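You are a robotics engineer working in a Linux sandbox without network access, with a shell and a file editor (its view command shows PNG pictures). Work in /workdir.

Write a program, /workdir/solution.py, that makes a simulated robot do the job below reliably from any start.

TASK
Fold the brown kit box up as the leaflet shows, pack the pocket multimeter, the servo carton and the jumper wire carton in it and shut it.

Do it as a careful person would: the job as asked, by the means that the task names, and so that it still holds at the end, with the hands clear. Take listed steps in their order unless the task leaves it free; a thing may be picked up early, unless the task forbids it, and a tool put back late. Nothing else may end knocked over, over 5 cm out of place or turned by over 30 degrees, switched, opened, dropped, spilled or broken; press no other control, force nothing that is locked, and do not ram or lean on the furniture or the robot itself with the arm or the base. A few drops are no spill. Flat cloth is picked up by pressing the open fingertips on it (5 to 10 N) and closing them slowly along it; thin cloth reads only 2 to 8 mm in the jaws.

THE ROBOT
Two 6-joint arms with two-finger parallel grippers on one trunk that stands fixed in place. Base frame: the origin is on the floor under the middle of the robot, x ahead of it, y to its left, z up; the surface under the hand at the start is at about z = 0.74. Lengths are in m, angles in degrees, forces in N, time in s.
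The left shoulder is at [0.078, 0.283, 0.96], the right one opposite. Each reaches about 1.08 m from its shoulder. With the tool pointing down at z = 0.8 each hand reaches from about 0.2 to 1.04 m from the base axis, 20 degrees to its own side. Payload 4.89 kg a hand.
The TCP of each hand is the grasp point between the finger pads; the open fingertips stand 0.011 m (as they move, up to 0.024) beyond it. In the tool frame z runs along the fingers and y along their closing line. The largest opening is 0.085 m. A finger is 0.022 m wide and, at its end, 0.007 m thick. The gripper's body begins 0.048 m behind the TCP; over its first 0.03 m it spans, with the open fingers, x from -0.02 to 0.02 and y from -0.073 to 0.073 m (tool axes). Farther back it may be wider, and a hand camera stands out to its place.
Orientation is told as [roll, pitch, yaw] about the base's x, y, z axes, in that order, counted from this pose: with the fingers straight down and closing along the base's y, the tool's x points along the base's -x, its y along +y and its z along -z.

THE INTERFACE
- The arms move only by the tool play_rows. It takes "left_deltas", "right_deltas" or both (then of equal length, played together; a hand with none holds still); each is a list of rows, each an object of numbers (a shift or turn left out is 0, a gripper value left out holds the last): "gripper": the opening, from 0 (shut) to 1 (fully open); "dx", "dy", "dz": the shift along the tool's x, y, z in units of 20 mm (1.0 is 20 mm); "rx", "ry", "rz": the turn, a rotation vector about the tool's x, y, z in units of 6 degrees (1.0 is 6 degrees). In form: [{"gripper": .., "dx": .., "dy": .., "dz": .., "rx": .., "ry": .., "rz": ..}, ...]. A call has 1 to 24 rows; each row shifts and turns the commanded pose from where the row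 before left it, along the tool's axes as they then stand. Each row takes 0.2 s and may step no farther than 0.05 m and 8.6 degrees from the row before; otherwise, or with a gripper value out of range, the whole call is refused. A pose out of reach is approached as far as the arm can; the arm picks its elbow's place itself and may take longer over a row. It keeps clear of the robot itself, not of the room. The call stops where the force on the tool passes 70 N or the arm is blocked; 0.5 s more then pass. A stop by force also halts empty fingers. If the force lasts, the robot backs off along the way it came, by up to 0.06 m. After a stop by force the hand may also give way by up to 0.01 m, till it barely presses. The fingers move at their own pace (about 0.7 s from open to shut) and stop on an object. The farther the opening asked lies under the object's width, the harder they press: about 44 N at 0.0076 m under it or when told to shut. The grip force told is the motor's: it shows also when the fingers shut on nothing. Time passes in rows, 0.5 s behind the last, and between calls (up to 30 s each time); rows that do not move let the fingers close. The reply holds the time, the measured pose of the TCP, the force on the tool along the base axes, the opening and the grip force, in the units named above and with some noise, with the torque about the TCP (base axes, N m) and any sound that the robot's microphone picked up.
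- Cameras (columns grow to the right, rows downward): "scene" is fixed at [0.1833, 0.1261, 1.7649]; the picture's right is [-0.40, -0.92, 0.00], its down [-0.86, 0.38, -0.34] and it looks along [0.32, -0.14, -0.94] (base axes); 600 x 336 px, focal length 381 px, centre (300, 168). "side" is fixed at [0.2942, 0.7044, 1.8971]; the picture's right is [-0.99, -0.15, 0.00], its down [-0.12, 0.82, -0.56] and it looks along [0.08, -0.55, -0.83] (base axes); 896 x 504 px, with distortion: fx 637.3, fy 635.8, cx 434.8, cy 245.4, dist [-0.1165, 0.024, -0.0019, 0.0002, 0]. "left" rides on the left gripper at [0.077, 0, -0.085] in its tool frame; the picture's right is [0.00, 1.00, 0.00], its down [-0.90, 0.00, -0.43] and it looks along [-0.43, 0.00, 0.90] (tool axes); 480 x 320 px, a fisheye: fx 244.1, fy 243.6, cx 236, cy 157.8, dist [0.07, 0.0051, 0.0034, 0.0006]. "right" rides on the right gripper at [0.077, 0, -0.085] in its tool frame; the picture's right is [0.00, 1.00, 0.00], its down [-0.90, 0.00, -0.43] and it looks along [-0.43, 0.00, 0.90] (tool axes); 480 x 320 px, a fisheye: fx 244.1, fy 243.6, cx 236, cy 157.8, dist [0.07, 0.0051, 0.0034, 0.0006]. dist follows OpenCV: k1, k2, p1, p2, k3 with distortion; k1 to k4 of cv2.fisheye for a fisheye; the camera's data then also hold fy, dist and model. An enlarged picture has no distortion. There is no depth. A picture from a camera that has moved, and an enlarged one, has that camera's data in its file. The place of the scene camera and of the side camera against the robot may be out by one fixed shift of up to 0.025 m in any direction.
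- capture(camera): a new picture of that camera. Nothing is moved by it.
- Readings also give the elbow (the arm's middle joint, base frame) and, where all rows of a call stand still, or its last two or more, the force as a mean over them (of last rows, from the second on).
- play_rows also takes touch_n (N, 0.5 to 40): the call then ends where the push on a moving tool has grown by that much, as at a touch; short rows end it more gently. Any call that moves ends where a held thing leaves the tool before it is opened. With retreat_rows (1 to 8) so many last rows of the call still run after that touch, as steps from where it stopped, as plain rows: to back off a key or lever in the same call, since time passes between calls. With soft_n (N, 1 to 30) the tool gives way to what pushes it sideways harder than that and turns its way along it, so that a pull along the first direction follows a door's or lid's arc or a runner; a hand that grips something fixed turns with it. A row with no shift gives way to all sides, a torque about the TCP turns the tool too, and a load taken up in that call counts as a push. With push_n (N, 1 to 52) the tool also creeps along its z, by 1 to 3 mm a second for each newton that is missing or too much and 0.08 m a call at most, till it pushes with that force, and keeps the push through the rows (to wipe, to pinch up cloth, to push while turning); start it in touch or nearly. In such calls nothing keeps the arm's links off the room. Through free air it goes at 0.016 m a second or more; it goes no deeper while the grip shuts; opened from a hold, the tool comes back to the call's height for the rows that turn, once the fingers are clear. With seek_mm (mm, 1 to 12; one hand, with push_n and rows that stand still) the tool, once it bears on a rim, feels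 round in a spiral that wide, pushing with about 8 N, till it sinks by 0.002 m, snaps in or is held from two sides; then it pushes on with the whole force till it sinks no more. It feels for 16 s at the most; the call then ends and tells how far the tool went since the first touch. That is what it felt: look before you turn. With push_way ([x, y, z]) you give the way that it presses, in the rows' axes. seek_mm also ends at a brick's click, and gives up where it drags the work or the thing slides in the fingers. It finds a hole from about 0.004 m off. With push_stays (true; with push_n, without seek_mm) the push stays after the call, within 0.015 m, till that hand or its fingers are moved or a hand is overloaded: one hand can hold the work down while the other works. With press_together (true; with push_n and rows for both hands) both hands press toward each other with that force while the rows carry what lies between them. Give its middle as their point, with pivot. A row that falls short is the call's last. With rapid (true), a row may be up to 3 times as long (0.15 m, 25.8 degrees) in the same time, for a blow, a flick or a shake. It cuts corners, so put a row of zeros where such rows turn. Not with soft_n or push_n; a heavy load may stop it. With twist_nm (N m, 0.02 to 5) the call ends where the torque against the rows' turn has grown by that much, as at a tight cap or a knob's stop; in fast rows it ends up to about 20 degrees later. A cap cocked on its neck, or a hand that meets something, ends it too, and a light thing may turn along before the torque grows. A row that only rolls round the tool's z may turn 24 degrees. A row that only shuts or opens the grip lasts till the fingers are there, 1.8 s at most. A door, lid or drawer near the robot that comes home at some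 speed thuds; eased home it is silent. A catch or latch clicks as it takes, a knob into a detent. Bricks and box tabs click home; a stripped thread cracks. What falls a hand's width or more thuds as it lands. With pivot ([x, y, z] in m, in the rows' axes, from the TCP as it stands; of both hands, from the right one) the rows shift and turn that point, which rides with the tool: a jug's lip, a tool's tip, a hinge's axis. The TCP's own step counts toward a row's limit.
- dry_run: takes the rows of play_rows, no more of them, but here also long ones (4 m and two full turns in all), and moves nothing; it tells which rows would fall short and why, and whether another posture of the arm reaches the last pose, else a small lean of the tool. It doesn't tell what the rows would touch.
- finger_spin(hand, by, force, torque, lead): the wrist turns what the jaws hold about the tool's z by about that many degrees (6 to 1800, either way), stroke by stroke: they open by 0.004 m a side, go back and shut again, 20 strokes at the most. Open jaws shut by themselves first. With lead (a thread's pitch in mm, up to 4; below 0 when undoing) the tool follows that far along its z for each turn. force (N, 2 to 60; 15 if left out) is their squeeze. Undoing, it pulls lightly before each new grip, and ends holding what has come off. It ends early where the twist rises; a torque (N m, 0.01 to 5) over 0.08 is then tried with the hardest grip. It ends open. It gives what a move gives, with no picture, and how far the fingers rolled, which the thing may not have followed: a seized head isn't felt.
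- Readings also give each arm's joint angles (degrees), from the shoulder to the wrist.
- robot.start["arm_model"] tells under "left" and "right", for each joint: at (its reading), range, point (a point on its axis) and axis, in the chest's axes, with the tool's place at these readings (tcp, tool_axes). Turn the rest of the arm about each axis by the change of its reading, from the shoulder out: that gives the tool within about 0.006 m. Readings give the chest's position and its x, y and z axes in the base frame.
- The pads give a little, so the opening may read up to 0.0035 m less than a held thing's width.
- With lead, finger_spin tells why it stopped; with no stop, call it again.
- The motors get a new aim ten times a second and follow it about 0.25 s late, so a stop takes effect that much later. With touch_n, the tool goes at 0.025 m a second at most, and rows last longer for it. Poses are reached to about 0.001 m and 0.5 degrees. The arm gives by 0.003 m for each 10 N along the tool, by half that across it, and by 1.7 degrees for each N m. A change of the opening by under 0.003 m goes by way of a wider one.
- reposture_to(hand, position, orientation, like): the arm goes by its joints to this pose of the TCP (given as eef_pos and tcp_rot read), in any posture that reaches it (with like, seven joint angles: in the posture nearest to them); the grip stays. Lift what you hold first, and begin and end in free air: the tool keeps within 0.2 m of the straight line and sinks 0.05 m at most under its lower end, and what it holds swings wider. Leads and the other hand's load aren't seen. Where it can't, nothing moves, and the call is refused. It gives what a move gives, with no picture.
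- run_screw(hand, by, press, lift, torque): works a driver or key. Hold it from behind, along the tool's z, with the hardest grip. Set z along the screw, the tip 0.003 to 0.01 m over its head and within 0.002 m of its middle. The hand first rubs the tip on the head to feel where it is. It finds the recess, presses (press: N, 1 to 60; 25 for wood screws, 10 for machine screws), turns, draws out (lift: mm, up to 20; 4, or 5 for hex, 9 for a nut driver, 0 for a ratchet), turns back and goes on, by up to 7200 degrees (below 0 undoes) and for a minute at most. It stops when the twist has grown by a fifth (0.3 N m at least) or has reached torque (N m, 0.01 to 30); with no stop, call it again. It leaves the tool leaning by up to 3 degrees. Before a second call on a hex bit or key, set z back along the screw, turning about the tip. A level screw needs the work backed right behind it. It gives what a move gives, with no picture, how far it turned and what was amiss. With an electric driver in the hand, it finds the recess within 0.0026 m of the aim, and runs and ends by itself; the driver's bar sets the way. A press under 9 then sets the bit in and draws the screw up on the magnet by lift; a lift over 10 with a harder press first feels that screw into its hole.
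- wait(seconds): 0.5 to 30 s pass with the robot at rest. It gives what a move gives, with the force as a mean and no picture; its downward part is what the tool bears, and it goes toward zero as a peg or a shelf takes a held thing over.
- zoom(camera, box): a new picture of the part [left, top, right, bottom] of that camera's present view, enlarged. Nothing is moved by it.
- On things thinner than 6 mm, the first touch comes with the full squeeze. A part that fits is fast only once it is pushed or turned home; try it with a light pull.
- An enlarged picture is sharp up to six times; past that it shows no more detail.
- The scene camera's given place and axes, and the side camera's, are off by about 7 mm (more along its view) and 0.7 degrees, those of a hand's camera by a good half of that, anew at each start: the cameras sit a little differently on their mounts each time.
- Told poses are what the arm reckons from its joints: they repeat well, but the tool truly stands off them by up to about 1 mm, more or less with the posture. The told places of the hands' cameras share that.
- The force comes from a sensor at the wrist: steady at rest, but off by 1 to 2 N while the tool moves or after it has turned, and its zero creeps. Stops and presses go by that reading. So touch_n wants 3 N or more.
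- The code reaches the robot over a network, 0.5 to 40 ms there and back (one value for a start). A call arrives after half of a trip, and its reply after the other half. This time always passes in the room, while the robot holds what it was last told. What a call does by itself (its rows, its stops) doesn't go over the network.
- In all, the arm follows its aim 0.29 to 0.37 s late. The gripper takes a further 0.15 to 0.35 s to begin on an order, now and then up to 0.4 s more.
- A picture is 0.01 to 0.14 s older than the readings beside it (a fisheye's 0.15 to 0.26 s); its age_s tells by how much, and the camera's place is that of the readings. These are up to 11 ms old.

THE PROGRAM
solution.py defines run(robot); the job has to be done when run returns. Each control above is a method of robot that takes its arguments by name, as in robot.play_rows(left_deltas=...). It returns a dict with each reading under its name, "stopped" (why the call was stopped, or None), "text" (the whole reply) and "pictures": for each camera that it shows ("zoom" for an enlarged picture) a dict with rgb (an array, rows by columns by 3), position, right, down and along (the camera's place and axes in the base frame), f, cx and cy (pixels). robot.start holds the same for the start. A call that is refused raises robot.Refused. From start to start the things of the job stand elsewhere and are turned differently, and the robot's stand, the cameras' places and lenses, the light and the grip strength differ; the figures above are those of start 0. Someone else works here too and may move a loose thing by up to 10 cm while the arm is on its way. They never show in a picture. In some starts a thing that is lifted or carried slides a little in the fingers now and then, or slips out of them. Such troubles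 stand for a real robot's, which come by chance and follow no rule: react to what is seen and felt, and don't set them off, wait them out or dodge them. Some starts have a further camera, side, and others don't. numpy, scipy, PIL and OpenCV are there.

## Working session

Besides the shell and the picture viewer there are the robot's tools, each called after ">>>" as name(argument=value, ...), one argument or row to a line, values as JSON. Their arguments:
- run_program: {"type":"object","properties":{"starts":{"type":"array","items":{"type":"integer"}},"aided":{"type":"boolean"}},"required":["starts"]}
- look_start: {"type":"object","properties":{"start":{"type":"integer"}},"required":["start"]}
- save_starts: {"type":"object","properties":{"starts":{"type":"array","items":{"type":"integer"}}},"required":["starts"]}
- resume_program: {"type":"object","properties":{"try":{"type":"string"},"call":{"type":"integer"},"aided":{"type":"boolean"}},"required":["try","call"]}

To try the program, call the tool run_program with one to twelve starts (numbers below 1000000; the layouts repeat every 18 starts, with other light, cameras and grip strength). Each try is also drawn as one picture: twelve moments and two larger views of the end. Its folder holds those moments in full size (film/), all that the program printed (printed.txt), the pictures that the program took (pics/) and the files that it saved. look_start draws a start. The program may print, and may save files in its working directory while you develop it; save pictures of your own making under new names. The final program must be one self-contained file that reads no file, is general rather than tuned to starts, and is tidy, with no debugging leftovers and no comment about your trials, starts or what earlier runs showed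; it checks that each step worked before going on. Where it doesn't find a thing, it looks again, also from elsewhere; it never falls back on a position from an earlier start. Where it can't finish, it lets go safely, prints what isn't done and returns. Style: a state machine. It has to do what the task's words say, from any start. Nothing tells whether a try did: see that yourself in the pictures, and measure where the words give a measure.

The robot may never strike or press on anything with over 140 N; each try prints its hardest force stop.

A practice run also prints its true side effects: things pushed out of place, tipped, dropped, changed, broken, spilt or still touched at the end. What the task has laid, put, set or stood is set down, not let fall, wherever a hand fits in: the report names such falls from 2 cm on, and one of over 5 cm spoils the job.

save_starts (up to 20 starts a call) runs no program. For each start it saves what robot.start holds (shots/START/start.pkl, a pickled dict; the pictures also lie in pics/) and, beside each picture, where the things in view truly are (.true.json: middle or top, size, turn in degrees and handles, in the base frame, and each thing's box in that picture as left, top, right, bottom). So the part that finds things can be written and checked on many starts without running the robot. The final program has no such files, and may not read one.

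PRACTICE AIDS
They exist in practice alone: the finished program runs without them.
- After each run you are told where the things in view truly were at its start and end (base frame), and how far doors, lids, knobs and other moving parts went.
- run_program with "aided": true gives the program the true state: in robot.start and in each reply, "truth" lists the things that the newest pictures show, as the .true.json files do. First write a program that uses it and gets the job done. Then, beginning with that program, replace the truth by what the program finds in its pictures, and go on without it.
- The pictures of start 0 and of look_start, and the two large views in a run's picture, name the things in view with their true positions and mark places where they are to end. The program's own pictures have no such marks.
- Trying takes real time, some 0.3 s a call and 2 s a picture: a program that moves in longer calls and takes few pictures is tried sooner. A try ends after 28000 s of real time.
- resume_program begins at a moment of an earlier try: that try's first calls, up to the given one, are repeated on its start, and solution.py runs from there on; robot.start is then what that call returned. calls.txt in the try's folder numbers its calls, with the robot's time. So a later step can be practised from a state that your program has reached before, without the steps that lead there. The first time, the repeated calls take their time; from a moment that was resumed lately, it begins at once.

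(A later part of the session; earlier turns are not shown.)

```bash
cd /workdir; ls; ls dev; cat dev/mk.sh; cat dev/lib2.py; cat dev/r.py
```

```text
__pycache__
dev
pics
runs
shots
solution.py
start0
arm.py
cam.py
e1.py
e2.py
e3.py
e4.py
e5.py
fake.py
job1.py
lay.py
lib0.py
lib1.py
lib2.py
mk.sh
mont.py
r.py
room.py
scan.py
#!/bin/bash
cd /workdir/dev; cat "$@" > ../solution.py; python3 -m py_compile ../solution.py
import numpy as np, cv2, pickle, json, time, glob
from collections import namedtuple
from scipy.spatial.transform import Rotation as Rot
np.set_printoptions(precision=1, suppress=True, linewidth=200)
LEFT, RIGHT = 'left', 'right'
DOWN = np.diag([-1.0, 1.0, -1.0])
Way = namedtuple('Way', 'pos rot width')
def vec(*a): return np.array(a, float)
def sind(a): return np.sin(np.radians(a))
def cosd(a): return np.cos(np.radians(a))
def turn(axis, deg): return Rot.from_euler(axis, deg, degrees=True).as_matrix()
def tool(yaw, lean_u=0.0, lean_v=0.0):
    return turn('y', lean_u) @ turn('x', -lean_v) @ turn('z', yaw) @ DOWN
def tip_length(width):
    return 23.5 + 57.15 * (np.sqrt(1 - (width / 114.3 - 0.1115) ** 2) - 0.9938)
class Frame:
    def __init__(self, x, y, z, yaw):
        self.origin, self.yaw, self.rot = vec(x, y, z), yaw, turn('z', yaw)
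    def world(self, p): return self.origin + np.asarray(p, float) @ self.rot.T
    def local(self, p): return (np.asarray(p, float) - self.origin) @ self.rot
    def tip(self, point, rot, spot=(0, 0), width=0.0):
        R = self.rot @ rot
        return Way(self.world(point) - R @ vec(*spot, tip_length(width)), R, width)
import sys, types
_m = sys.modules['devmod'] = types.ModuleType('devmod')
for _c in (Way, Frame): _c.__module__ = 'devmod'; setattr(_m, _c.__name__, _c)
class Hands:
    def __init__(self, robot):
        self.robot, self.reading, self.truth, self.n, self.sounds = robot, None, {}, 0, []
        self.note(robot.start)
        if self.reading: self.aim = {h: self.pose(h) for h in (LEFT, RIGHT)}
    def note(self, reply):
        if 'left_eef_pos' in reply: self.reading = {k: v for k, v in reply.items() if k not in ('pictures', 'truth')}
        for t in reply.get('truth', []) or []: self.truth[t['name']] = t
        extra = [l for l in reply['text'].split('\n') if l and not l.startswith(('left_', 'right_', 'left joints', 'right joints', 'chest', 'time_s', 'stops so far'))]
        if extra and self.n and 'pictures' in reply and not reply['pictures']: print('   NOTE', self.n, extra)
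        return reply
    def call(self, name, **kw):
        self.n += 1
        return self.note(getattr(self.robot, name)(**kw))
    def pose(self, hand):
        r = self.reading
        return Way(1000 * vec(*r[hand + '_eef_pos']), turn('xyz', r[hand + '_tcp_rot']) @ DOWN, 1000 * r[hand + '_width'])
    def force(self, hand): return vec(*self.reading[hand + '_wrist_force'])
    def sample(self, hand, ways, step, swing):
        last, out = self.aim[hand], []
        for way in ways:
            spin = Rot.from_matrix(last.rot.T @ way.rot).as_rotvec()
            n = max(1, int(np.ceil(max(np.linalg.norm(way.pos - last.pos) / step, np.degrees(np.linalg.norm(spin)) / swing))))
            for k in range(1, n + 1):
                out.append(Way(last.pos + (way.pos - last.pos) * k / n, last.rot @ Rot.from_rotvec(spin * k / n).as_matrix(), way.width))
            last = way
        return out
    def rows(self, hand, ways):
        last, out = self.aim[hand], []
        for way in ways:
            shift = last.rot.T @ (way.pos - last.pos) / 20
            spin = np.degrees(Rot.from_matrix(last.rot.T @ way.rot).as_rotvec()) / 6
            row = {k: float(v) for k, v in zip(('dx', 'dy', 'dz', 'rx', 'ry', 'rz'), (*shift, *spin))}
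            if abs(way.width - last.width) >= 3.2:
                row['gripper'] = float(np.clip(way.width / 85, 0, 1))
            else:
                way = way._replace(width=last.width)
            out.append(row); last = way
        return out, last
    def move(self, left=(), right=(), step=45.0, swing=8.4, **options):
        plan = {h: self.sample(h, w, step, swing) for h, w in ((LEFT, left), (RIGHT, right)) if len(w)}
        n = max(map(len, plan.values()))
        plan = {h: w + [w[-1]] * (n - len(w)) for h, w in plan.items()}
        for i in range(0, n, 24):
            batch = {h: self.rows(h, w[i:i + 24]) for h, w in plan.items()}
            reply = self.call('play_rows', **{h + '_deltas': b[0] for h, b in batch.items()}, **options)
            for h, b in batch.items(): self.aim[h] = b[1]
            if reply['stopped']:
                print('STOP', self.n, list(plan), reply['stopped'])
                for h in (LEFT, RIGHT): self.aim[h] = self.pose(h)._replace(width=self.aim[h].width)
                return False
            for h in plan:
                if f'{h} hand out of reach' in reply['text']: self.aim[h] = self.pose(h)._replace(width=self.aim[h].width)
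                off = np.linalg.norm(self.pose(h).pos - self.aim[h].pos)
                if off > 3 + 0.5 * np.linalg.norm(self.force(h)): print('DESYNC', self.n, h, round(off, 1), self.force(h))
        return True
    def one(self, hand, ways, **kw): return self.move(**{hand: ways}, **kw)
class Dev:
    def __init__(self, robot):
        self.hands = Hands(robot)
    def truebox(self):
        b = self.hands.truth['brown kit box']
        return Frame(1000 * b['centre'][0], 1000 * b['centre'][1], 740, (b['yaw']) % 360 - 180)
    def ang(self):
        T = self.hands.truth
        d = {n[14:].replace('left ', 'L').replace('right ', 'R').replace(' ', '').replace('front', 'f').replace('back', 'b'): round(t['now']) for n, t in T.items() if 'now' in t and abs(t['now']) > 1.5 and n.startswith('brown')}
        b = T.get('brown kit box')
        if b: d['box'] = '%.0f,%.0f,%.0f,y%.0f,t%.0f' % (*self.box.local(1000 * vec(*b['centre'])), (b['yaw'] - self.box.yaw) % 360 - 180, b['tilt'])
        old, self.shown = getattr(self, 'shown', {}), d
        return ' '.join(f'{k}={v}' for k, v in d.items() if old.get(k) != v) + ''.join(f' {k}=0' for k in old if k not in d)
    def now(self, name): return self.hands.truth['brown kit box ' + name]['now']
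    def show(self, h, tag=''):
        H = self.hands; p = H.pose(h); t = self.box.local(p.pos + p.rot[:, 2] * tip_length(p.width))
        f = lambda a: ','.join('%.0f' % x for x in a)
        print(f"[{H.n}] {tag} {h[0]} {f(t)} e={f((p.pos - H.aim[h].pos) @ self.box.rot)} F={f(H.force(h) @ self.box.rot)}" + (f' w={p.width:.1f}' if p.width > 0.5 else ''), self.ang())
    def snap(self, cam='side', at=(0, 0, 30), half=130):
        p = self.cams[cam]; d = self.box.world(at) / 1000 - vec(*p['position']); z = d @ p['along']
        u = p['cx'] + p['f'] * (d @ p['right']) / z; v = p['cy'] + p['f'] * (d @ p['down']) / z; r = p['f'] * half / 1000 / z
        return self.hands.call('zoom', camera=cam, box=[int(u - r * 1.5), int(v - r), int(u + r * 1.5), int(v + r)])
    def mark(self, name):
        H = self.hands
        with open('states.pkl', 'ab') as f:
            pickle.dump((H.n, name, {k: v for k, v in self.__dict__.items() if k != 'hands'}, {k: v for k, v in H.__dict__.items() if k != 'robot'}), f)
        print(f'== {name} call={H.n} t={H.reading["time_s"]}')
    def load(self, run, name):
        with open(glob.glob(f'/workdir/runs/{run:03d}_*/states.pkl')[0], 'rb') as f:
            while True:
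                n, k, a, b = pickle.load(f)
                if k == name: self.__dict__.update(a); self.hands.__dict__.update(b); self.hands.note(self.hands.robot.start); return
    def play(self, steps, resume=None):
        if resume: self.load(*resume)
        else: self.cams = {k: {a: b for a, b in p.items() if a != 'rgb'} for k, p in self.hands.robot.start['pictures'].items()}
        for s in steps:
            self.mark(s); getattr(self, s)()
        self.mark('end')
STEPS = ['place', 'sides']
def run(robot):
    j = Job(robot); T = j.hands.truth
    ymin = min([t['centre'][1] - np.hypot(*t['size'][:2]) / 2 for k, t in T.items() if k in ('pocket multimeter', 'servo carton', 'jumper wire carton')])
    j.goal = (1000 * T['box leaflet']['centre'][0] - 96.5 - 205, min(1000 * ymin - 215, -130)); print(j.goal)
    j.play(STEPS)
```

```bash
cd /workdir; cat dev/job1.py
```

```text
CARD = 3.0
SIDE_U, EAR_V, WALL = 101.5, 78.0, 48.0
class Job(Dev):
    def raised(self, hand, z):
        w = self.hands.aim[hand]
        return w._replace(pos=vec(*w.pos[:2], max(w.pos[2], self.box.origin[2] + z)))
    def hold(self, hand, u, v, over=80):
        s = 1 if hand == LEFT else -1
        R = tool(-90 * s, lean_v=35 * s); at = lambda z: self.box.tip((u, v, z), R, (11, 0))
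        self.hands.one(hand, [self.raised(hand, over), at(over), at(12)])
        self.hands.one(hand, [self.box.tip((u - 1.5, v, -10), R, (11, 0))], step=5); self.show(hand, 'hold')
    def place(self):
        H = self.hands; self.box = b = self.truebox()
        goal = Frame(*self.goal, 740, 0)
        def grip(f, s, z): return f.tip((0, 165 if s > 0 else -190, z), tool(-90 * s, lean_v=-10 if s < 0 else 10), (11, 0))
        H.move([self.raised(LEFT, 300)._replace(width=0)], [self.raised(RIGHT, 330)._replace(width=0)])
        H.move([grip(b, 1, 300), grip(b, 1, 15)], [grip(b, -1, 300), grip(b, -1, 15)])
        H.move([grip(b, 1, -2)], [grip(b, -1, -2)], step=4)
        fs = [Frame(*(b.origin + (goal.origin - b.origin) * k), b.yaw * (1 - k)) for k in np.linspace(0, 1, 10)[1:]]
        H.move([grip(f, 1, -2) for f in fs], [grip(f, -1, -2) for f in fs]); self.box = goal; self.show(LEFT); self.show(RIGHT)
        H.move([grip(goal, 1, 10), grip(goal, 1, 120)], [grip(goal, -1, 10), grip(goal, -1, 120)])
        H.call('capture', camera='scene'); self.box = self.truebox()
    def side(self, s):
        H = self.hands; v = 20
        def T(x, z, lean=0): return self.box.tip((s * (SIDE_U + x), v, z), tool(0, lean_v=lean), (s * 11, 0))
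        H.move([self.raised(LEFT, 110), T(54, 90), T(54, 6)])
        H.move([T(54, 0.3), T(42, 0.3)], step=3)
        H.move([T(42 * cosd(a), 42 * sind(a) + 0.3) for a in range(5, 46, 5)]); self.show(LEFT, 'pried')
        def arc(a):
            lean = np.interp(a, [50, 90], [0, 12])
            if a <= 90:
                r = WALL - np.interp(a, [30, 60], [4, 1.5])
                return T(r * cosd(a) + 1.5 * sind(a), 1.5 + r * sind(a) - 8, lean)
            return T(39 * cosd(a) + 1.5 * sind(a), 1.5 + 39 * sind(a) - 1.5 * cosd(a), lean)
        H.move([T(45, 32), T(55, 25), T(55, 8)], step=12)
        H.move([arc(a) for a in (20, 20, 27, 34, 41, 48, 55, 62, 70, 80, 90, 100, 110, 120, 130, 140, 147, 154, 160)], step=7)
        H.call('wait', seconds=10); self.show(LEFT, 'over')
        H.move([arc(a) for a in (140, 125, 110, 95)] + [T(15, 45, 12), T(15, 90, 12)], step=15); self.show(LEFT, 'done')
    def sides(self):
        self.hold(RIGHT, 0, -10); self.hands.call('capture', camera=RIGHT)
        self.side(-1); self.hands.move([self.box.tip((0, 70, 100), tool(0, lean_v=8))]); self.side(1)
    def ear(self, s, e, top=170):
        H = self.hands; lean = 4
        def arc(a, z=12, gap=0):
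            d = vec(-s * sind(a), e * cosd(a)); n = vec(-s * cosd(a), -e * sind(a))
            c = vec(s * SIDE_U, e * EAR_V) + 38 * d - n * (1.5 + gap + 11 * abs(n[0]) + 11 * abs(n[1]))
            return self.box.tip((*c, z), tool(0, lean_v=lean))
        H.move([self.raised(LEFT, 90), arc(-40, 70, 8), arc(-40, 12, 8)])
        H.move([arc(a) for a in np.linspace(-40, top, 16)], step=12); self.show(LEFT, 'ear')
        H.move([arc(a) for a in np.linspace(top, 70, 6)] + [arc(60, 12, 5), arc(60, 70, 5)], step=20); self.show(LEFT, 'done')
    def front_ears(self):
        self.hold(RIGHT, 0, -50, 30); self.hands.call('capture', camera=RIGHT)
        self.ear(1, 1); self.ear(-1, 1)
    def back_ears(self):
        self.hold(RIGHT, 0, -175, 40); self.hands.call('capture', camera=RIGHT)
        self.ear(-1, -1); self.hands.move([self.box.tip((0, -50, 90), tool(0, lean_v=8))]); self.ear(1, -1)
    def front(self):
        H = self.hands
        def T(v, z, lean=0): return self.box.tip((0, v, z), tool(90, lean_v=lean), (11, 0))
        H.move([self.raised(LEFT, 110), T(188, 110)])
        self.hold(RIGHT, 0, -40, 90); H.call('capture', camera=LEFT); self.box = self.truebox()
        H.move([T(188, 6)])
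        H.move([T(188, 0.3), T(174.5, 0.3)], step=3)
        H.move([T(132 + 42.5 * cosd(a), 0.3 + 42.5 * sind(a)) for a in np.linspace(4, 42, 9)], step=10); self.show(LEFT, 'pried')
        H.move([T(175, 30), T(188, 25), T(188, 2.5, 5)], step=12); self.show(LEFT, 'off')
        def arc(a):
            lean = np.interp(a, [5, 25], [5, 35]); r = np.interp(a, [5, 25, 60, 90], [95, 96, 97, 97]); d = np.interp(a, [5, 25], [6, 10])
            return T(81.5 + r * cosd(a) + 1.5 * sind(a) - d * sind(lean), r * sind(a) - d * cosd(lean), lean)
        for a0, a1 in ((5, 25), (25, 60), (60, 90)):
            H.move([arc(a) for a in np.linspace(a0, a1, 7)], step=10); self.show(LEFT, f'up {a1}')
        def inner(b):
            r = 36; v, z = 81.5 - 6.6 * sind(b / 2), 49.7 + 6.6 * cosd(b / 2)
            return T(v - r * sind(b) + 1.5 * cosd(b), z + r * cosd(b) + 1.5 * sind(b), np.interp(b, [30, 100], [35, 5]))
        for b0, b1 in ((0, 30), (30, 55), (55, 80), (80, 105)):
            H.move([inner(b) for b in np.linspace(b0, b1, 4)], step=10); self.show(LEFT, f'bend {b1}')
        H.call('wait', seconds=6); self.show(LEFT, 'held')
        H.move([inner(b) for b in (90, 70, 50, 30)] + [T(110, 110, 35)], step=15); self.show(LEFT, 'released')
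    def roll(self):
        H = self.hands
        def T(v, z, lean, w=85): return self.box.tip((0, v, z), tool(0, lean_v=lean), (0, w / 2), w)
        H.move([T(135, 100, 45), T(130, 40, 48), T(112, 27, 48)]); self.show(LEFT, 'near')
        H.move([T(95, 31, 48), T(80, 32, 48)], step=6); self.show(LEFT, 'stop')
        press = H.aim[RIGHT]
        for z, lean, w in ((32, 46, 50), (31, 26, 42), (27, 8, 34), (18, 0, 34), (9, 0, 34), (9, 0, 26), (9, 4, 18), (9, 6, 10), (9, 4, 0)):
            way = T(80.5 + max(0, 20 - w) / 4 + max(0, 28 - z) / 12, z, lean, w)
            for k in range(3):
                if H.move([way, way, way], [press], step=7, swing=5): break
            self.show(LEFT, f'roll {w} grip {H.reading["left_gripper_force"]}')
            if abs(H.pose(LEFT).width - w) > 4: H.call('wait', seconds=1); self.show(LEFT, f'again {w} grip {H.reading["left_gripper_force"]}')
        self.snap('side', (0, 70, 25), 70)
        w = H.aim[LEFT]; H.move([w._replace(width=70)] * 5); H.move([self.raised(LEFT, 150)]); H.call('capture', camera=LEFT); self.show(LEFT, 'released')
    def look(self, hand, at, frm, zoom=40):
        H = self.hands
        d = vec(*at) - vec(*frm); d /= np.linalg.norm(d)
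        right = np.cross(d, vec(0, 0, 1)); right /= np.linalg.norm(right); down = np.cross(d, right)
        C = np.array([[0, 1, 0], [-0.902, 0, -0.431], [-0.431, 0, 0.902]]).T
        R = self.box.rot @ np.array([right, down, d]).T @ C.T
        H.one(hand, [Way(self.box.world(frm) - R @ vec(77, 0, -85), R, H.aim[hand].width)])
        H.call('zoom', camera=hand, box=[236 - int(1.5 * zoom), 158 - zoom, 236 + int(1.5 * zoom), 158 + zoom])
    def seat(self):
        H = self.hands
        def T(u, v, z): return self.box.tip((u, v, z), tool(0, lean_v=0), (0, 0), 0)
        H.move([T(0, 74, 130), T(0, 74, 60)])
        for z in (50, 47, 44, 41):
            H.move([T(0, 74, z)] * 2, step=4); self.show(LEFT, f'press {z}'); print({k: v for k, v in H.reading.items() if 'left' not in k and 'right' not in k and 'chest' not in k and k != 'text'})
        H.move([T(0, 74, 130)]); self.show(LEFT, 'off')
        H.move([], [self.raised(RIGHT, 130)])
        H.move([], [Way(self.box.world((0, -250, 250)), self.box.rot @ tool(90), 0)])
        H.move([self.box.tip((0, 0, 170), tool(-90), (0, 0), 85)])
        self.look(LEFT, (55, 74, 3), (55, -70, 170), 40)
    def fine(self): return ' '.join('%s=%.1f' % (n, self.now(n)) for n in ('front wall', 'wall top', 'inner wall'))
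    def pinch(self):
        H = self.hands
        def T(u, v, z, lean, w): return self.box.tip((u, v, z), tool(0, lean_v=lean), (0, 0), w)
        H.move([T(0, 78, 130, 0, 30), T(0, 78, 70, 0, 30), T(0, 78, 8, 0, 30)])
        for lean in (0, -3, -6):
            H.move([T(0, 78, 8, lean, 0)] * 8); self.show(LEFT, f'pinch {lean} grip {H.reading["left_gripper_force"]}'); print(self.fine())
            H.call('wait', seconds=2); print(self.fine())
        w = H.aim[LEFT]; H.move([w._replace(width=40)] * 5); H.move([self.raised(LEFT, 150)]); H.call('capture', camera=LEFT); self.show(LEFT, 'released'); print(self.fine())
    def seat(self):
        H = self.hands
        def T(u, v, z): return self.box.tip((u, v, z), tool(-90), (0, 0), 0)
        H.move([T(0, 79, 130), T(0, 79, 60)])
        for z in (50, 47, 44, 41, 38):
            H.move([T(0, 79, z)] * 2, step=4); self.show(LEFT, f'press {z}'); print(self.fine())
        H.move([T(0, 74, 130)]); self.show(LEFT, 'off'); print(self.fine())
    def back(self):
        H = self.hands
        def T(v, z, lean=0): return self.box.tip((0, -v, z), tool(-90, lean_v=-lean), (11, 0))
        H.move([], [self.raised(RIGHT, 110)]); H.move([], [self.box.tip((0, -329, 110), tool(0)), T(329, 110)])
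        H.call('capture', camera=LEFT); self.box = self.truebox()
        self.hold(LEFT, 0, -5, 90)
        H.move([], [T(329, 6)])
        f0 = H.force(RIGHT) @ self.box.rot
        H.move([], [T(329, 0.3), T(319, 0.3), T(319, 0.3), T(319, 0.3)], step=3); self.show(RIGHT, 'preload')
        r = 319 - 81.5 + (-(H.force(RIGHT) @ self.box.rot - f0)[1] - 10) * 0.33; print('r', r)
        for a0, a1 in ((0, 15), (15, 30), (30, 45)):
            H.move([], [T(81.5 + r * cosd(a), 0.3 + r * sind(a)) for a in np.linspace(a0, a1, 6)], step=15); H.call('capture', camera='side'); self.show(RIGHT, 'pried')
        H.move([], [T(81.5 + r * cosd(a), 0.3 + r * sind(a)) for a in (38, 31, 24)] + [T(330, 100), T(335, 60, 35)], step=20); H.call('capture', camera='side'); self.show(RIGHT, 'off')
        def arc(a):
            lean = np.interp(a, [3, 15], [5, 35]); r = np.interp(a, [3, 15, 60, 90], [233, 233, 230, 228]); d = np.interp(a, [3, 15], [6, 16])
            return T(81.5 + r * cosd(a) + 1.5 * sind(a) - d * sind(lean), r * sind(a) - d * cosd(lean), lean)
        for a0, a1 in ((17, 40), (40, 65), (65, 90), (90, 105)):
            H.move([], [arc(a) for a in np.linspace(a0, a1, 7)], step=20); H.call('capture', camera='side'); self.show(RIGHT, f'up {a1}')
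        H.call('wait', seconds=5); self.show(RIGHT, 'held')
        H.move([], [arc(a) for a in (90, 75, 60, 50, 40)] + [T(330, 170, 35)], step=30); H.call('capture', camera='scene'); self.show(RIGHT, 'released')
    def flip(self, hand, hinge, out, depth, yaw, top, dwell, lean0=(0, 0), lean1=(0, 0), name=''):
        H = self.hands; hinge, out = vec(*hinge), vec(*out)
        face = -11 * np.sign(tool(yaw)[:2, 0] @ out)
        def T(x, z, k=0): return self.box.tip((*(hinge + out * x), z), tool(yaw, *(vec(*lean0) * (1 - k) + vec(*lean1) * k)), (face, 0))
        low = 0.3 + 7 * abs(sind(np.hypot(*lean0)))
        H.one(hand, [self.raised(hand, 110), T(depth + 6, 90), T(depth + 6, 6)])
        H.one(hand, [T(depth + 6, low), T(depth - 6, low)], step=3); self.show(hand, 'preload')
        H.one(hand, [T((depth - 6) * cosd(a), (depth - 6) * sind(a) + low) for a in range(5, 46, 5)]); self.show(hand, 'pried')
        def arc(a):
            k = np.interp(a, [50, 90], [0, 1])
            if a <= 90:
                r = depth - np.interp(a, [30, 60], [4, 1.5])
                return T(r * cosd(a) + 1.5 * sind(a), 1.5 + r * sind(a) - 8, k)
            return T((depth - 9) * cosd(a) + 1.5 * sind(a), 1.5 + (depth - 9) * sind(a) - 1.5 * cosd(a), k)
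        H.one(hand, [T(depth - 3, 0.67 * depth), T(depth + 7, 0.5 * depth), T(depth + 7, 7)], step=12)
        H.one(hand, [arc(a) for a in (20, 20, 27, 34, 41, 48, 55, 62, 70, 80, 90, *np.linspace(100, top, 1 + int((top - 100) / 8)))], step=7)
        if dwell: H.call('wait', seconds=dwell)
        H.call('capture', camera=hand); self.show(hand, 'over')
        H.one(hand, [arc(a) for a in np.linspace(top, 95, 4)] + [T(25, depth - 3, 1), T(25, 90, 1)], step=15); H.call('capture', camera=hand); self.show(hand, 'done')
    def hold2(self, hand, u, v, yaw, lean, over=80):
        R = tool(yaw, *lean); spot = (11 * np.sign(-R[2, 0]), 0); at = lambda z: self.box.tip((u, v, z), R, spot)
        self.hands.one(hand, [self.raised(hand, over), at(over), at(12)])
        self.hands.one(hand, [self.box.tip((u - 1.5, v, -10), R, spot)], step=5); self.show(hand, 'hold')
    def wings(self):
        H = self.hands
        H.call('capture', camera=LEFT); self.box = self.truebox()
        H.move([], [self.raised(RIGHT, 110)]); H.move([], [self.box.tip((0, -250, 110), tool(90))])
        H.move([self.box.tip((60, 0, 130), tool(-90))])
        w = H.aim[LEFT]; H.move([self.box.tip((0, 78, 130), tool(-180), width=30), self.box.tip((0, 78, 20), tool(-180), width=30)])
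        H.move([self.box.tip((0, 78, 20), tool(-180))] * 6)
        self.box = Frame(*self.goal2, 740, 0)
        H.move([self.box.tip((0, 78, 21), tool(-180))], step=20)
        H.move([self.box.tip((0, 78, 21), tool(-180), width=30)] * 4); H.move([self.box.tip((0, 78, 120), tool(-180), width=30), self.box.tip((0, 0, 120), tool(-180), width=0)])
        H.call('capture', camera=LEFT); self.show(LEFT, 'moved')
        if not hasattr(self, 'fake'): self.box = self.truebox()
        self.hold2(RIGHT, 40, -255, 90, (30, 0), 100)
        self.flip(LEFT, (-97, -190), (-1, 0), 40, -180, 162, 8, lean0=(0, 10), lean1=(0, 12))
    def wing2(self):
        H = self.hands
        H.move([self.box.tip((0, -50, 110), tool(-90))])
        self.hold(LEFT, -20, -165, 110)
        H.move([], [self.raised(RIGHT, 110), self.box.tip((100, -280, 110), tool(0))])
        self.flip(RIGHT, (97, -245), (1, 0), 40, 0, 162, 8, lean1=(0, -12))
    def flap(self):
        H = self.hands
        H.move([], [self.box.tip((60, -330, 110), tool(90))])
        self.flip(RIGHT, (0, -282.5), (0, -1), 40, 90, 115, 0)
    def see(self, tag, hand=RIGHT):
        self.hands.call('capture', camera='scene'); self.show(hand, tag)
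    def lift(self):
        H = self.hands
        H.move([self.raised(LEFT, 110)]); self.hold(LEFT, 0, -5, 110)
        if not hasattr(self, 'fake'): H.call('capture', camera='scene'); self.box = self.truebox()
        def T(a, w, pull=0, up=0):
            lean = np.interp(a, [15, 90], [0, 35]); r = 201 + pull
            return self.box.tip((0, -81.5 - r * cosd(a) + 12 * sind(lean), 1.5 + up + r * sind(a) + 12 * cosd(lean)), tool(0, lean_v=lean), (0, 0), w)
        H.move([], [T(0, 60, 8, 80), T(0, 60, 8)])
        H.move([], [T(0, 0)] * 8); self.show(RIGHT, 'pinched')
        for a0, a1 in ((0, 30), (30, 60), (60, 90)):
            H.move([], [T(a, 0, 1.5) for a in np.linspace(a0, a1, 7)[1:]], step=20); self.see(f'up {a1}')
        H.call('wait', seconds=5)
        H.move([], [T(a, 0, 0) for a in (80, 70, 60, 52)], step=25); self.see('back')
        H.move([], [T(52, 60)] * 4 + [T(52, 60, 0, 60)]); self.see('released')
    def shut(self):
        H = self.hands
        def F(v, z, lean=35): return self.box.tip((0, v, z), tool(-90, lean_v=lean), (-11, 0))
        def P(v, z, lean, w=60): return self.box.tip((0, v, z), tool(0, lean_v=-lean), (0, w / 2), w)
        def lid(b, l, s, lean, off=1.5):
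            d = b + l
            return P(-81.5 - 48.2 * cosd(b) - s * cosd(d) - off * sind(d), 1.5 + 48.2 * sind(b) + s * sind(d) - off * cosd(d), lean)
        H.move([self.raised(LEFT, 110), F(95, 90), F(95, 30), F(84, 30)])
        H.move([], [P(-290, 200, 30), P(-270, 130, 55), lid(40, 0, 135, 55)]); self.see('behind')
        H.move([], [lid(b, 0, 135, 55, 6) for b in (50, 60, 70, 80, 90)], step=20); self.see('upright')
        H.move([], [lid(90, 10, 100, 60, 5), lid(90, 20, 55, 65, 3)], step=15); self.see('slid')
        for l in (35, 50, 62, 72):
            s = 50; top = vec(s * sind(l) - 1.5 * cosd(l), s * cosd(l) + 1.5 * sind(l))
            lean = np.degrees(np.arccos((top[0] + 1.5) / 60))
            H.move([], [lid(90, l, s, lean)], step=8); self.see(f'lid {l} lean {lean:.0f}')
        def flap(l, f, d=22):
            a = 90 - l; g = a - f
            return F(-81.5 + 152.8 * cosd(a) + d * cosd(g) - 1.5 * sind(g), 49.7 + 152.8 * sind(a) + d * sind(g) + 1.5 * cosd(g))
        H.move([F(110, 45), F(110, 85), flap(72, 45, 30)], step=20); self.see('at flap', LEFT)
        H.move([flap(72, f) for f in (60, 75, 90, 100, 108)], step=6); self.see('flap in', LEFT)
        H.move([flap(80, 100)], [lid(90, 80, 50, 33)], step=4); self.see('down', LEFT)
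        H.move([F(95, 65), F(85, 110), F(58, 100, 15)], step=20); self.see('clear', LEFT)
        H.move([F(58, 50, 15)], step=8); self.see('pressed', LEFT)
        H.call('wait', seconds=8); self.see('held', LEFT)
        H.move([], [P(-70, 90, 33), P(-150, 170, 20)]); self.see('right off')
        H.move([F(58, 60, 15), F(120, 170, 15)]); self.see('left off', LEFT)
        H.call('wait', seconds=10); self.see('later', LEFT)
    def slide(self):
        H = self.hands
        H.call('capture', camera=LEFT); self.box = self.truebox()
        H.move([], [self.raised(RIGHT, 110)]); H.move([], [self.box.tip((0, -250, 110), tool(90))])
        H.move([self.box.tip((0, 78, 130), tool(-180), width=30), self.box.tip((0, 78, 20), tool(-180), width=30)])
        H.move([self.box.tip((0, 78, 20), tool(-180))] * 6)
        self.box = Frame(*self.goal2, 740, 0)
        H.move([self.box.tip((0, 78, 21), tool(-180))], step=20)
        H.move([self.box.tip((0, 78, 21), tool(-180), width=30)] * 4); H.move([self.box.tip((0, 78, 120), tool(-180), width=30), self.box.tip((0, 0, 120), tool(-90), width=0)])
        H.call('capture', camera=LEFT); self.show(LEFT, 'moved')
        if not hasattr(self, 'fake'): self.box = self.truebox()
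    def back(self):
        H = self.hands
        def T(x, z): return self.box.tip((0, -282.5 - x, z), tool(90), (-11, 0))
        H.move([], [T(46, 110)])
        self.hold(LEFT, 0, -190, 110)
        H.move([], [T(46, 6)]); H.move([], [T(46, 0.3), T(34, 0.3)], step=3)
        H.move([], [T(34 * cosd(a), 34 * sind(a) + 0.3) for a in range(5, 46, 5)]); self.show(RIGHT, 'pried')
        def G(v, z, lean, w): return self.box.tip((0, v, z), tool(0, lean_v=lean), (0, -w / 2), w)
        H.move([], [T(37, 27), T(50, 27), T(50, 60), G(-345, 60, -45, 30)])
        H.move([self.raised(LEFT, 110)]); self.hold(LEFT, 0, -5, 110); H.call('capture', camera=RIGHT); self.show(RIGHT, 'ready')
        H.move([], [G(-335, 7, -45, 30)]); H.move([], [G(-312, 6.5, -45, 30), G(-296, 11, -45, 30)], step=6); self.show(RIGHT, 'under')
        def C(a, pull=0):
            lean = np.interp(a, [0, 90], [-45, 20]); r = 201 + pull
            return self.box.tip((0, -81.5 - r * cosd(a) + 17 * sind(lean), 1.5 + r * sind(a) + 17 * cosd(lean)), tool(0, lean_v=lean), (0, 0), 0)
        H.move([], [G(-296, 11, -45, 15)] * 3 + [C(0)] * 5); self.see('pinched')
        for a0, a1 in ((0, 30), (30, 60), (60, 92)):
            H.move([], [C(a, 1.5) for a in np.linspace(a0, a1, 7)[1:]], step=20); self.see(f'up {a1}')
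        for a0, a1 in ((92, 40), (40, 15), (15, 0)):
            H.move([], [C(a, 1) for a in np.linspace(a0, a1, 5)[1:]], step=25); self.see(f'down {a1}')
        H.call('wait', seconds=6); self.see('flat')
        H.move([self.raised(LEFT, 40)], step=8); H.move([self.raised(LEFT, 160)]); self.see('base free')
        H.call('wait', seconds=5); self.see('base free')
```

```bash
cd /workdir; cat dev/cam.py; cat dev/fake.py; cat dev/arm.py; cat dev/mont.py
```

```text
import numpy as np, cv2, json
from PIL import Image
def load(f):
    p=json.load(open(f.replace('.png','.json'))); p['rgb']=np.array(Image.open(f).convert('RGB')); return p
def project(p, P):
    P=np.asarray(P,float); d=P-np.array(p['position'])
    x=d@np.array(p['right']); y=d@np.array(p['down']); z=d@np.array(p['along'])
    m=p.get('model'); f=p['f']; fy=p.get('fy',f)
    if m=='fisheye':
        r=np.hypot(x,y)+1e-12; t=np.arctan2(r,z); k=p['dist']; t2=t*t
        s=t*(1+t2*(k[0]+t2*(k[1]+t2*(k[2]+t2*k[3]))))/r; u,v=x*s,y*s
    else:
        u,v=x/z,y/z
        if m:
            k1,k2,p1,p2,k3=p['dist']; r2=u*u+v*v; s=1+r2*(k1+r2*(k2+r2*k3))
            u,v=u*s+2*p1*u*v+p2*(r2+2*u*u), v*s+p1*(r2+2*v*v)+2*p2*u*v
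    return np.stack([p['cx']+f*u,p['cy']+fy*v],-1)
def ortho(p, o, ex, ey, nx, ny):
    X,Y=np.meshgrid(np.arange(nx),np.arange(ny))
    P=o+X[...,None]*ex+Y[...,None]*ey
    uv=project(p,P).astype(np.float32)-0.5
    return cv2.remap(p['rgb'],uv[...,0],uv[...,1],cv2.INTER_CUBIC)
"""Kinematic stand-in: runs solution.py's motions and reports reach, joint limits and clearances per step."""
import sys, os, pickle, runpy, io, contextlib, numpy as np
sys.path.insert(0, '/workdir/dev')
import arm
from arm import *
class Fake:
    class Refused(Exception): pass
    def __init__(s, n):
        st = pickle.load(open(f'/workdir/shots/{n}/start.pkl', 'rb')); s.lay = layouts()[n]
        s.cmd = {h: (np.array(st[h + '_eef_pos']), rpy(*st[h + '_tcp_rot'])) for h in (L, Rt)}
        s.q = {h: np.array(st[h + '_joint angles'])[IDX] for h in (L, Rt)}; s.w = {L: 0.085, Rt: 0.085}; s.t = 0; s.stat = {}; s.step = ''; s.n = 0
        s.start = dict(st, truth=list(s.lay.values()))
        lf = s.lay.get('box leaflet'); s.leaf = (lf['centre'][0] - 0.0965, lf['centre'][1]) if lf else (0.69, -0.2)
    def reply(s):
        r = dict(stopped=None, text='', time_s=round(s.t, 1), pictures={})
        for h in (L, Rt):
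            p, R = s.cmd[h]
            r.update({h + '_eef_pos': list(p), h + '_tcp_rot': list(Rot.from_matrix(R @ R0).as_euler('xyz', degrees=True)), h + '_wrist_force': [0, 0, 0], h + '_width': s.w[h], h + '_ft_torque': [0, 0, 0], h + '_gripper_force': 0})
        return r
    def low(s, k, v, what):
        d = s.stat.setdefault(s.step, {})
        if k not in d or v < d[k][0]: d[k] = (v, what, s.n)
    def play_rows(s, left_deltas=None, right_deltas=None, **kw):
        s.n += 1; D = {h: d for h, d in ((L, left_deltas), (Rt, right_deltas)) if d}
        for i in range(len(list(D.values())[0])):
            for h, d in D.items():
                r = d[i]; p, R = s.cmd[h]
                p = p + R @ V(*[r.get(k, 0) for k in ('dx', 'dy', 'dz')]) * 0.02
                R = R @ Rot.from_rotvec(np.radians(V(*[r.get(k, 0) for k in ('rx', 'ry', 'rz')]) * 6)).as_matrix()
                s.cmd[h] = p, R; s.w[h] = r.get('gripper', s.w[h] / 0.085) * 0.085
                q = ik(h, p, R, s.q[h])
                if q is None: s.low('lim', -99, h + ' no ik'); continue
                s.low('jump', -np.abs(q - s.q[h]).max(), h[0] + str(np.abs(q - s.q[h]).argmax()))
                s.q[h] = q; m = limits(h, q); s.low('lim', m.min(), h[0] + str(m.argmin()))
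                C = caps(h, q, s.w[h])
                for k, (a, b, rad) in C.items():
                    P = a + np.linspace(0, 1, 6)[:, None] * (b - a)
                    if k not in ('fa', 'fb'): s.low('table', 1000 * (P[:, 2].min() - rad - 0.74), h[0] + k)
                    if k != 'upper':
                        s.low('trunk', 1000 * (np.hypot(np.maximum(P[:, 0] - 0.14, 0), np.maximum(P[:, 2] - 0.80, 0)).min() - rad), h[0] + k)
                    Q = P - V(s.leaf[0], s.leaf[1], 0.74); t = np.clip(Q[:, 0] * 0.454 + Q[:, 2] * 0.891, 0, 0.297)
                    s.low('leaf', 1000 * (np.sqrt((Q[:, 0] - t * 0.454) ** 2 + (Q[:, 2] - t * 0.891) ** 2 + np.maximum(np.abs(Q[:, 1]) - 0.21, 0) ** 2).min() - rad), h[0] + k)
                for k in ('w2', 'w3', 'cam', 'kn', 'box'):
                    for j in ('upper', 'fore'):
                        if (k, j) != ('w2', 'fore'): s.low('self', 1000 * (segd(*C[k][:2], *C[j][:2]) - C[k][2] - C[j][2]), h[0] + k + '-' + j)
            A, B = caps(L, s.q[L], s.w[L]), caps(Rt, s.q[Rt], s.w[Rt])
            a = np.array([c[0] + np.linspace(0, 1, 12)[:, None] * (c[1] - c[0]) for c in A.values()]); b = np.array([c[0] + np.linspace(0, 1, 12)[:, None] * (c[1] - c[0]) for c in B.values()])
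            d = np.linalg.norm(a[:, None, :, None] - b[None, :, None, :], axis=-1).min((2, 3)) - np.array([c[2] for c in A.values()])[:, None] - np.array([c[2] for c in B.values()])
            i_, j_ = np.unravel_index(d.argmin(), d.shape); s.low('gap', 1000 * d.min(), list(A)[i_] + '-' + list(B)[j_])
            s.t += 0.2
        s.t += 0.5
        return s.reply()
    def wait(s, seconds): s.n += 1; s.t += seconds; return s.reply()
    def capture(s, **kw): s.n += 1; return dict(text='', pictures={})
    zoom = capture
BAD = dict(lim=5, gap=30, table=8, leaf=15, trunk=15, self=25, jump=-25)
def check(n, steps=None, verbose=False):
    os.chdir('/tmp'); G = runpy.run_path('/workdir/solution.py'); f = Fake(n)
    J = G['Job']; b = f.lay['brown kit box']
    ymin = min(t['centre'][1] - np.hypot(*t['size'][:2]) / 2 for k, t in f.lay.items() if k in ('pocket multimeter', 'servo carton', 'jumper wire carton'))
    goal = (1000 * f.leaf[0] - 215, min(1000 * ymin - 215, -130))
    J.mark = lambda self, name: setattr(f, 'step', name)
    J.show = lambda *a, **k: None; J.snap = J.show
    old = J.truebox; J.truebox = lambda self: old(self) if f.n == 0 else G['Frame'](*goal, 740, 0)
    j = J(f); j.goal = goal; j.fake = True
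    with contextlib.redirect_stdout(io.StringIO()): j.play(steps or G['STEPS'])
    out = []
    for st, d in f.stat.items():
        bad = [f'{k}={v[0]:.0f}({v[1]}@{v[2]})' for k, v in d.items() if verbose or v[0] < BAD[k]]
        if bad: out.append(f'{st}: ' + ' '.join(bad))
    return f'{n} goal=({goal[0]:.0f},{goal[1]:.0f}) t={f.t:.0f} calls={f.n} ' + ('\n   ' if verbose else ' | ').join([''] + out)
if __name__ == '__main__':
    ns = [int(a) for a in sys.argv[1:] if a.isdigit()]
    from multiprocessing import Pool
    with Pool(2) as P:
        for r in P.starmap(check, [(n, None, '-v' in sys.argv) for n in ns]): print(r)
import pickle, numpy as np
from lib1 import *
ST = pickle.load(open('/workdir/shots/0/start.pkl', 'rb'))
AM = ST['arm_model']; CH = V(0, 0, 0.96); IDX = [0, 1, 3, 4, 5, 6]
def fk(h, q):
    m = AM[h]; R = np.eye(3); t = np.zeros(3); P = []; A = []
    for i, a in zip(IDX, q):
        p = R @ np.array(m['point'][i]) + t; ax = R @ np.array(m['axis'][i]); P.append(p + CH); A.append(ax)
        Q = rot(ax, a - m['at'][i]); R = Q @ R; t = Q @ (t - p) + p
    return R @ np.array(m['tcp']) + t + CH, R @ np.array(m['tool_axes']).T, np.array(P), np.array(A)
def home(h): return np.array(AM[h]['at'])[IDX]
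def ik(h, p, R, q=None):
    q = home(h) if q is None else np.array(q)
    for it in range(100):
        x, X, P, A = fk(h, q)
        e = np.r_[p - x, Rot.from_matrix(R @ X.T).as_rotvec()]
        if np.abs(e).max() < 2e-4: return q
        J = np.vstack([np.cross(A, x - P).T, A.T])
        d = np.degrees(J.T @ np.linalg.solve(J @ J.T + 1e-4 * np.eye(6), e)); q = q + d * min(1, 15 / np.abs(d).max())
    return None
def limits(h, q):
    r = np.array(AM[h]['range'])[IDX]; return np.minimum(q - r[:, 0], r[:, 1] - q)
def unit(v): return v / np.linalg.norm(v)
def caps(h, q, w=0.0):
    x, X, P, A = fk(h, q); sh, el, w1, w2, fl = P[1], P[2], P[3], P[4], P[5]
    w3 = x - X[:, 2] * 0.242; a1 = unit(w2 - w1); a2 = unit(w3 - w2); T = lambda *v: x + X @ V(*v)
    k = 0.05 + w * 0.15
    return dict(upper=(sh, el + a1 * 0.131, 0.05), elbow=(el + a1 * 0.02, el + a1 * 0.14, 0.055), fore=(el, w1, 0.038), w1=(w1 - a1 * 0.02, w1 + a1 * 0.12, 0.04),
                w2=(w2 - a2 * 0.01, w2 + a2 * 0.11, 0.04), w3=(T(0, 0, -0.262), T(0, 0, -0.125), 0.04), cam=(T(0.081, -0.01, -0.098), T(0.081, 0.01, -0.098), 0.018),
                box=(T(-0.04, 0, -0.108), T(-0.04, 0, -0.092), 0.022), kn=(T(0, -k, -0.065), T(0, k, -0.065), 0.018),
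                fa=(T(0, w / 2 + 0.003, 0.012 - w * 0.15), T(0, w / 2 + 0.012, -0.03), 0.012), fb=(T(0, -w / 2 - 0.003, 0.012 - w * 0.15), T(0, -w / 2 - 0.012, -0.03), 0.012))
def segd(a, b, c, d):
    s = np.linspace(0, 1, 15)[:, None]; P = a + s * (b - a); v = d - c
    t = np.clip((P - c) @ v / (v @ v), 0, 1)[:, None]; return np.linalg.norm(P - c - t * v, axis=1).min()
def clear(ql, qr, wl=0, wr=0):
    A, B = caps(L, ql, wl), caps(Rt, qr, wr)
    return min((round(segd(*A[i][:2], *B[j][:2]) - A[i][2] - B[j][2], 3), i, j) for i in A for j in B)
def layouts():
    import json, glob
    out = []
    for s in range(18):
        th = {}
        for f in glob.glob(f'/workdir/shots/{s}/pics/*.true.json'):
            for t in json.load(open(f))['things']: th[t['name']] = t
        out.append(th)
    return out
if __name__ == '__main__':
    class B(Bot):
        def __init__(s): s.c = V(0.416, -0.117, 0.74); s.W = rz(-18)
    b = B()
    ql = ik(L, *b.tip(0.051, 0, -0.0103, rpy(0, 0, -179.9))); qr = ik(Rt, *b.tip(-0.1354, 0, 0.042, rpy(0, 0, 0)))
    print(ql, qr, clear(ql, qr, 0.085))
    ql = ik(L, *b.tip(0.0, 0.03, 0.0064, rx(-20) @ rpy(0, 0, -90))); qr = ik(Rt, *b.tip(-0.0803, -0.03, 0.0215, rpy(0, 0, 0)))
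    print(ql, qr, clear(ql, qr, 0.0))
import sys
from PIL import Image, ImageDraw
def mont(files, cols, out='/tmp/m.png', scale=1.0):
    ims=[Image.open(f).convert('RGB') for f in files]
    w=max(i.size[0] for i in ims); h=max(i.size[1] for i in ims)
    w=int(w*scale); h=int(h*scale)
    rows=(len(ims)+cols-1)//cols
    W=Image.new('RGB',(w*cols,h*rows))
    for k,(i,f) in enumerate(zip(ims,files)):
        s=min(w/i.size[0],h/i.size[1]); i=i.resize((int(i.size[0]*s),int(i.size[1]*s)),Image.LANCZOS)
        ImageDraw.Draw(i).text((3,3),f.split('/')[-1],fill=(255,255,0))
        W.paste(i,((k%cols)*w,(k//cols)*h))
    W.save(out)
if __name__=='__main__':
    mont(sys.argv[3:], int(sys.argv[1]), scale=float(sys.argv[2]))
```

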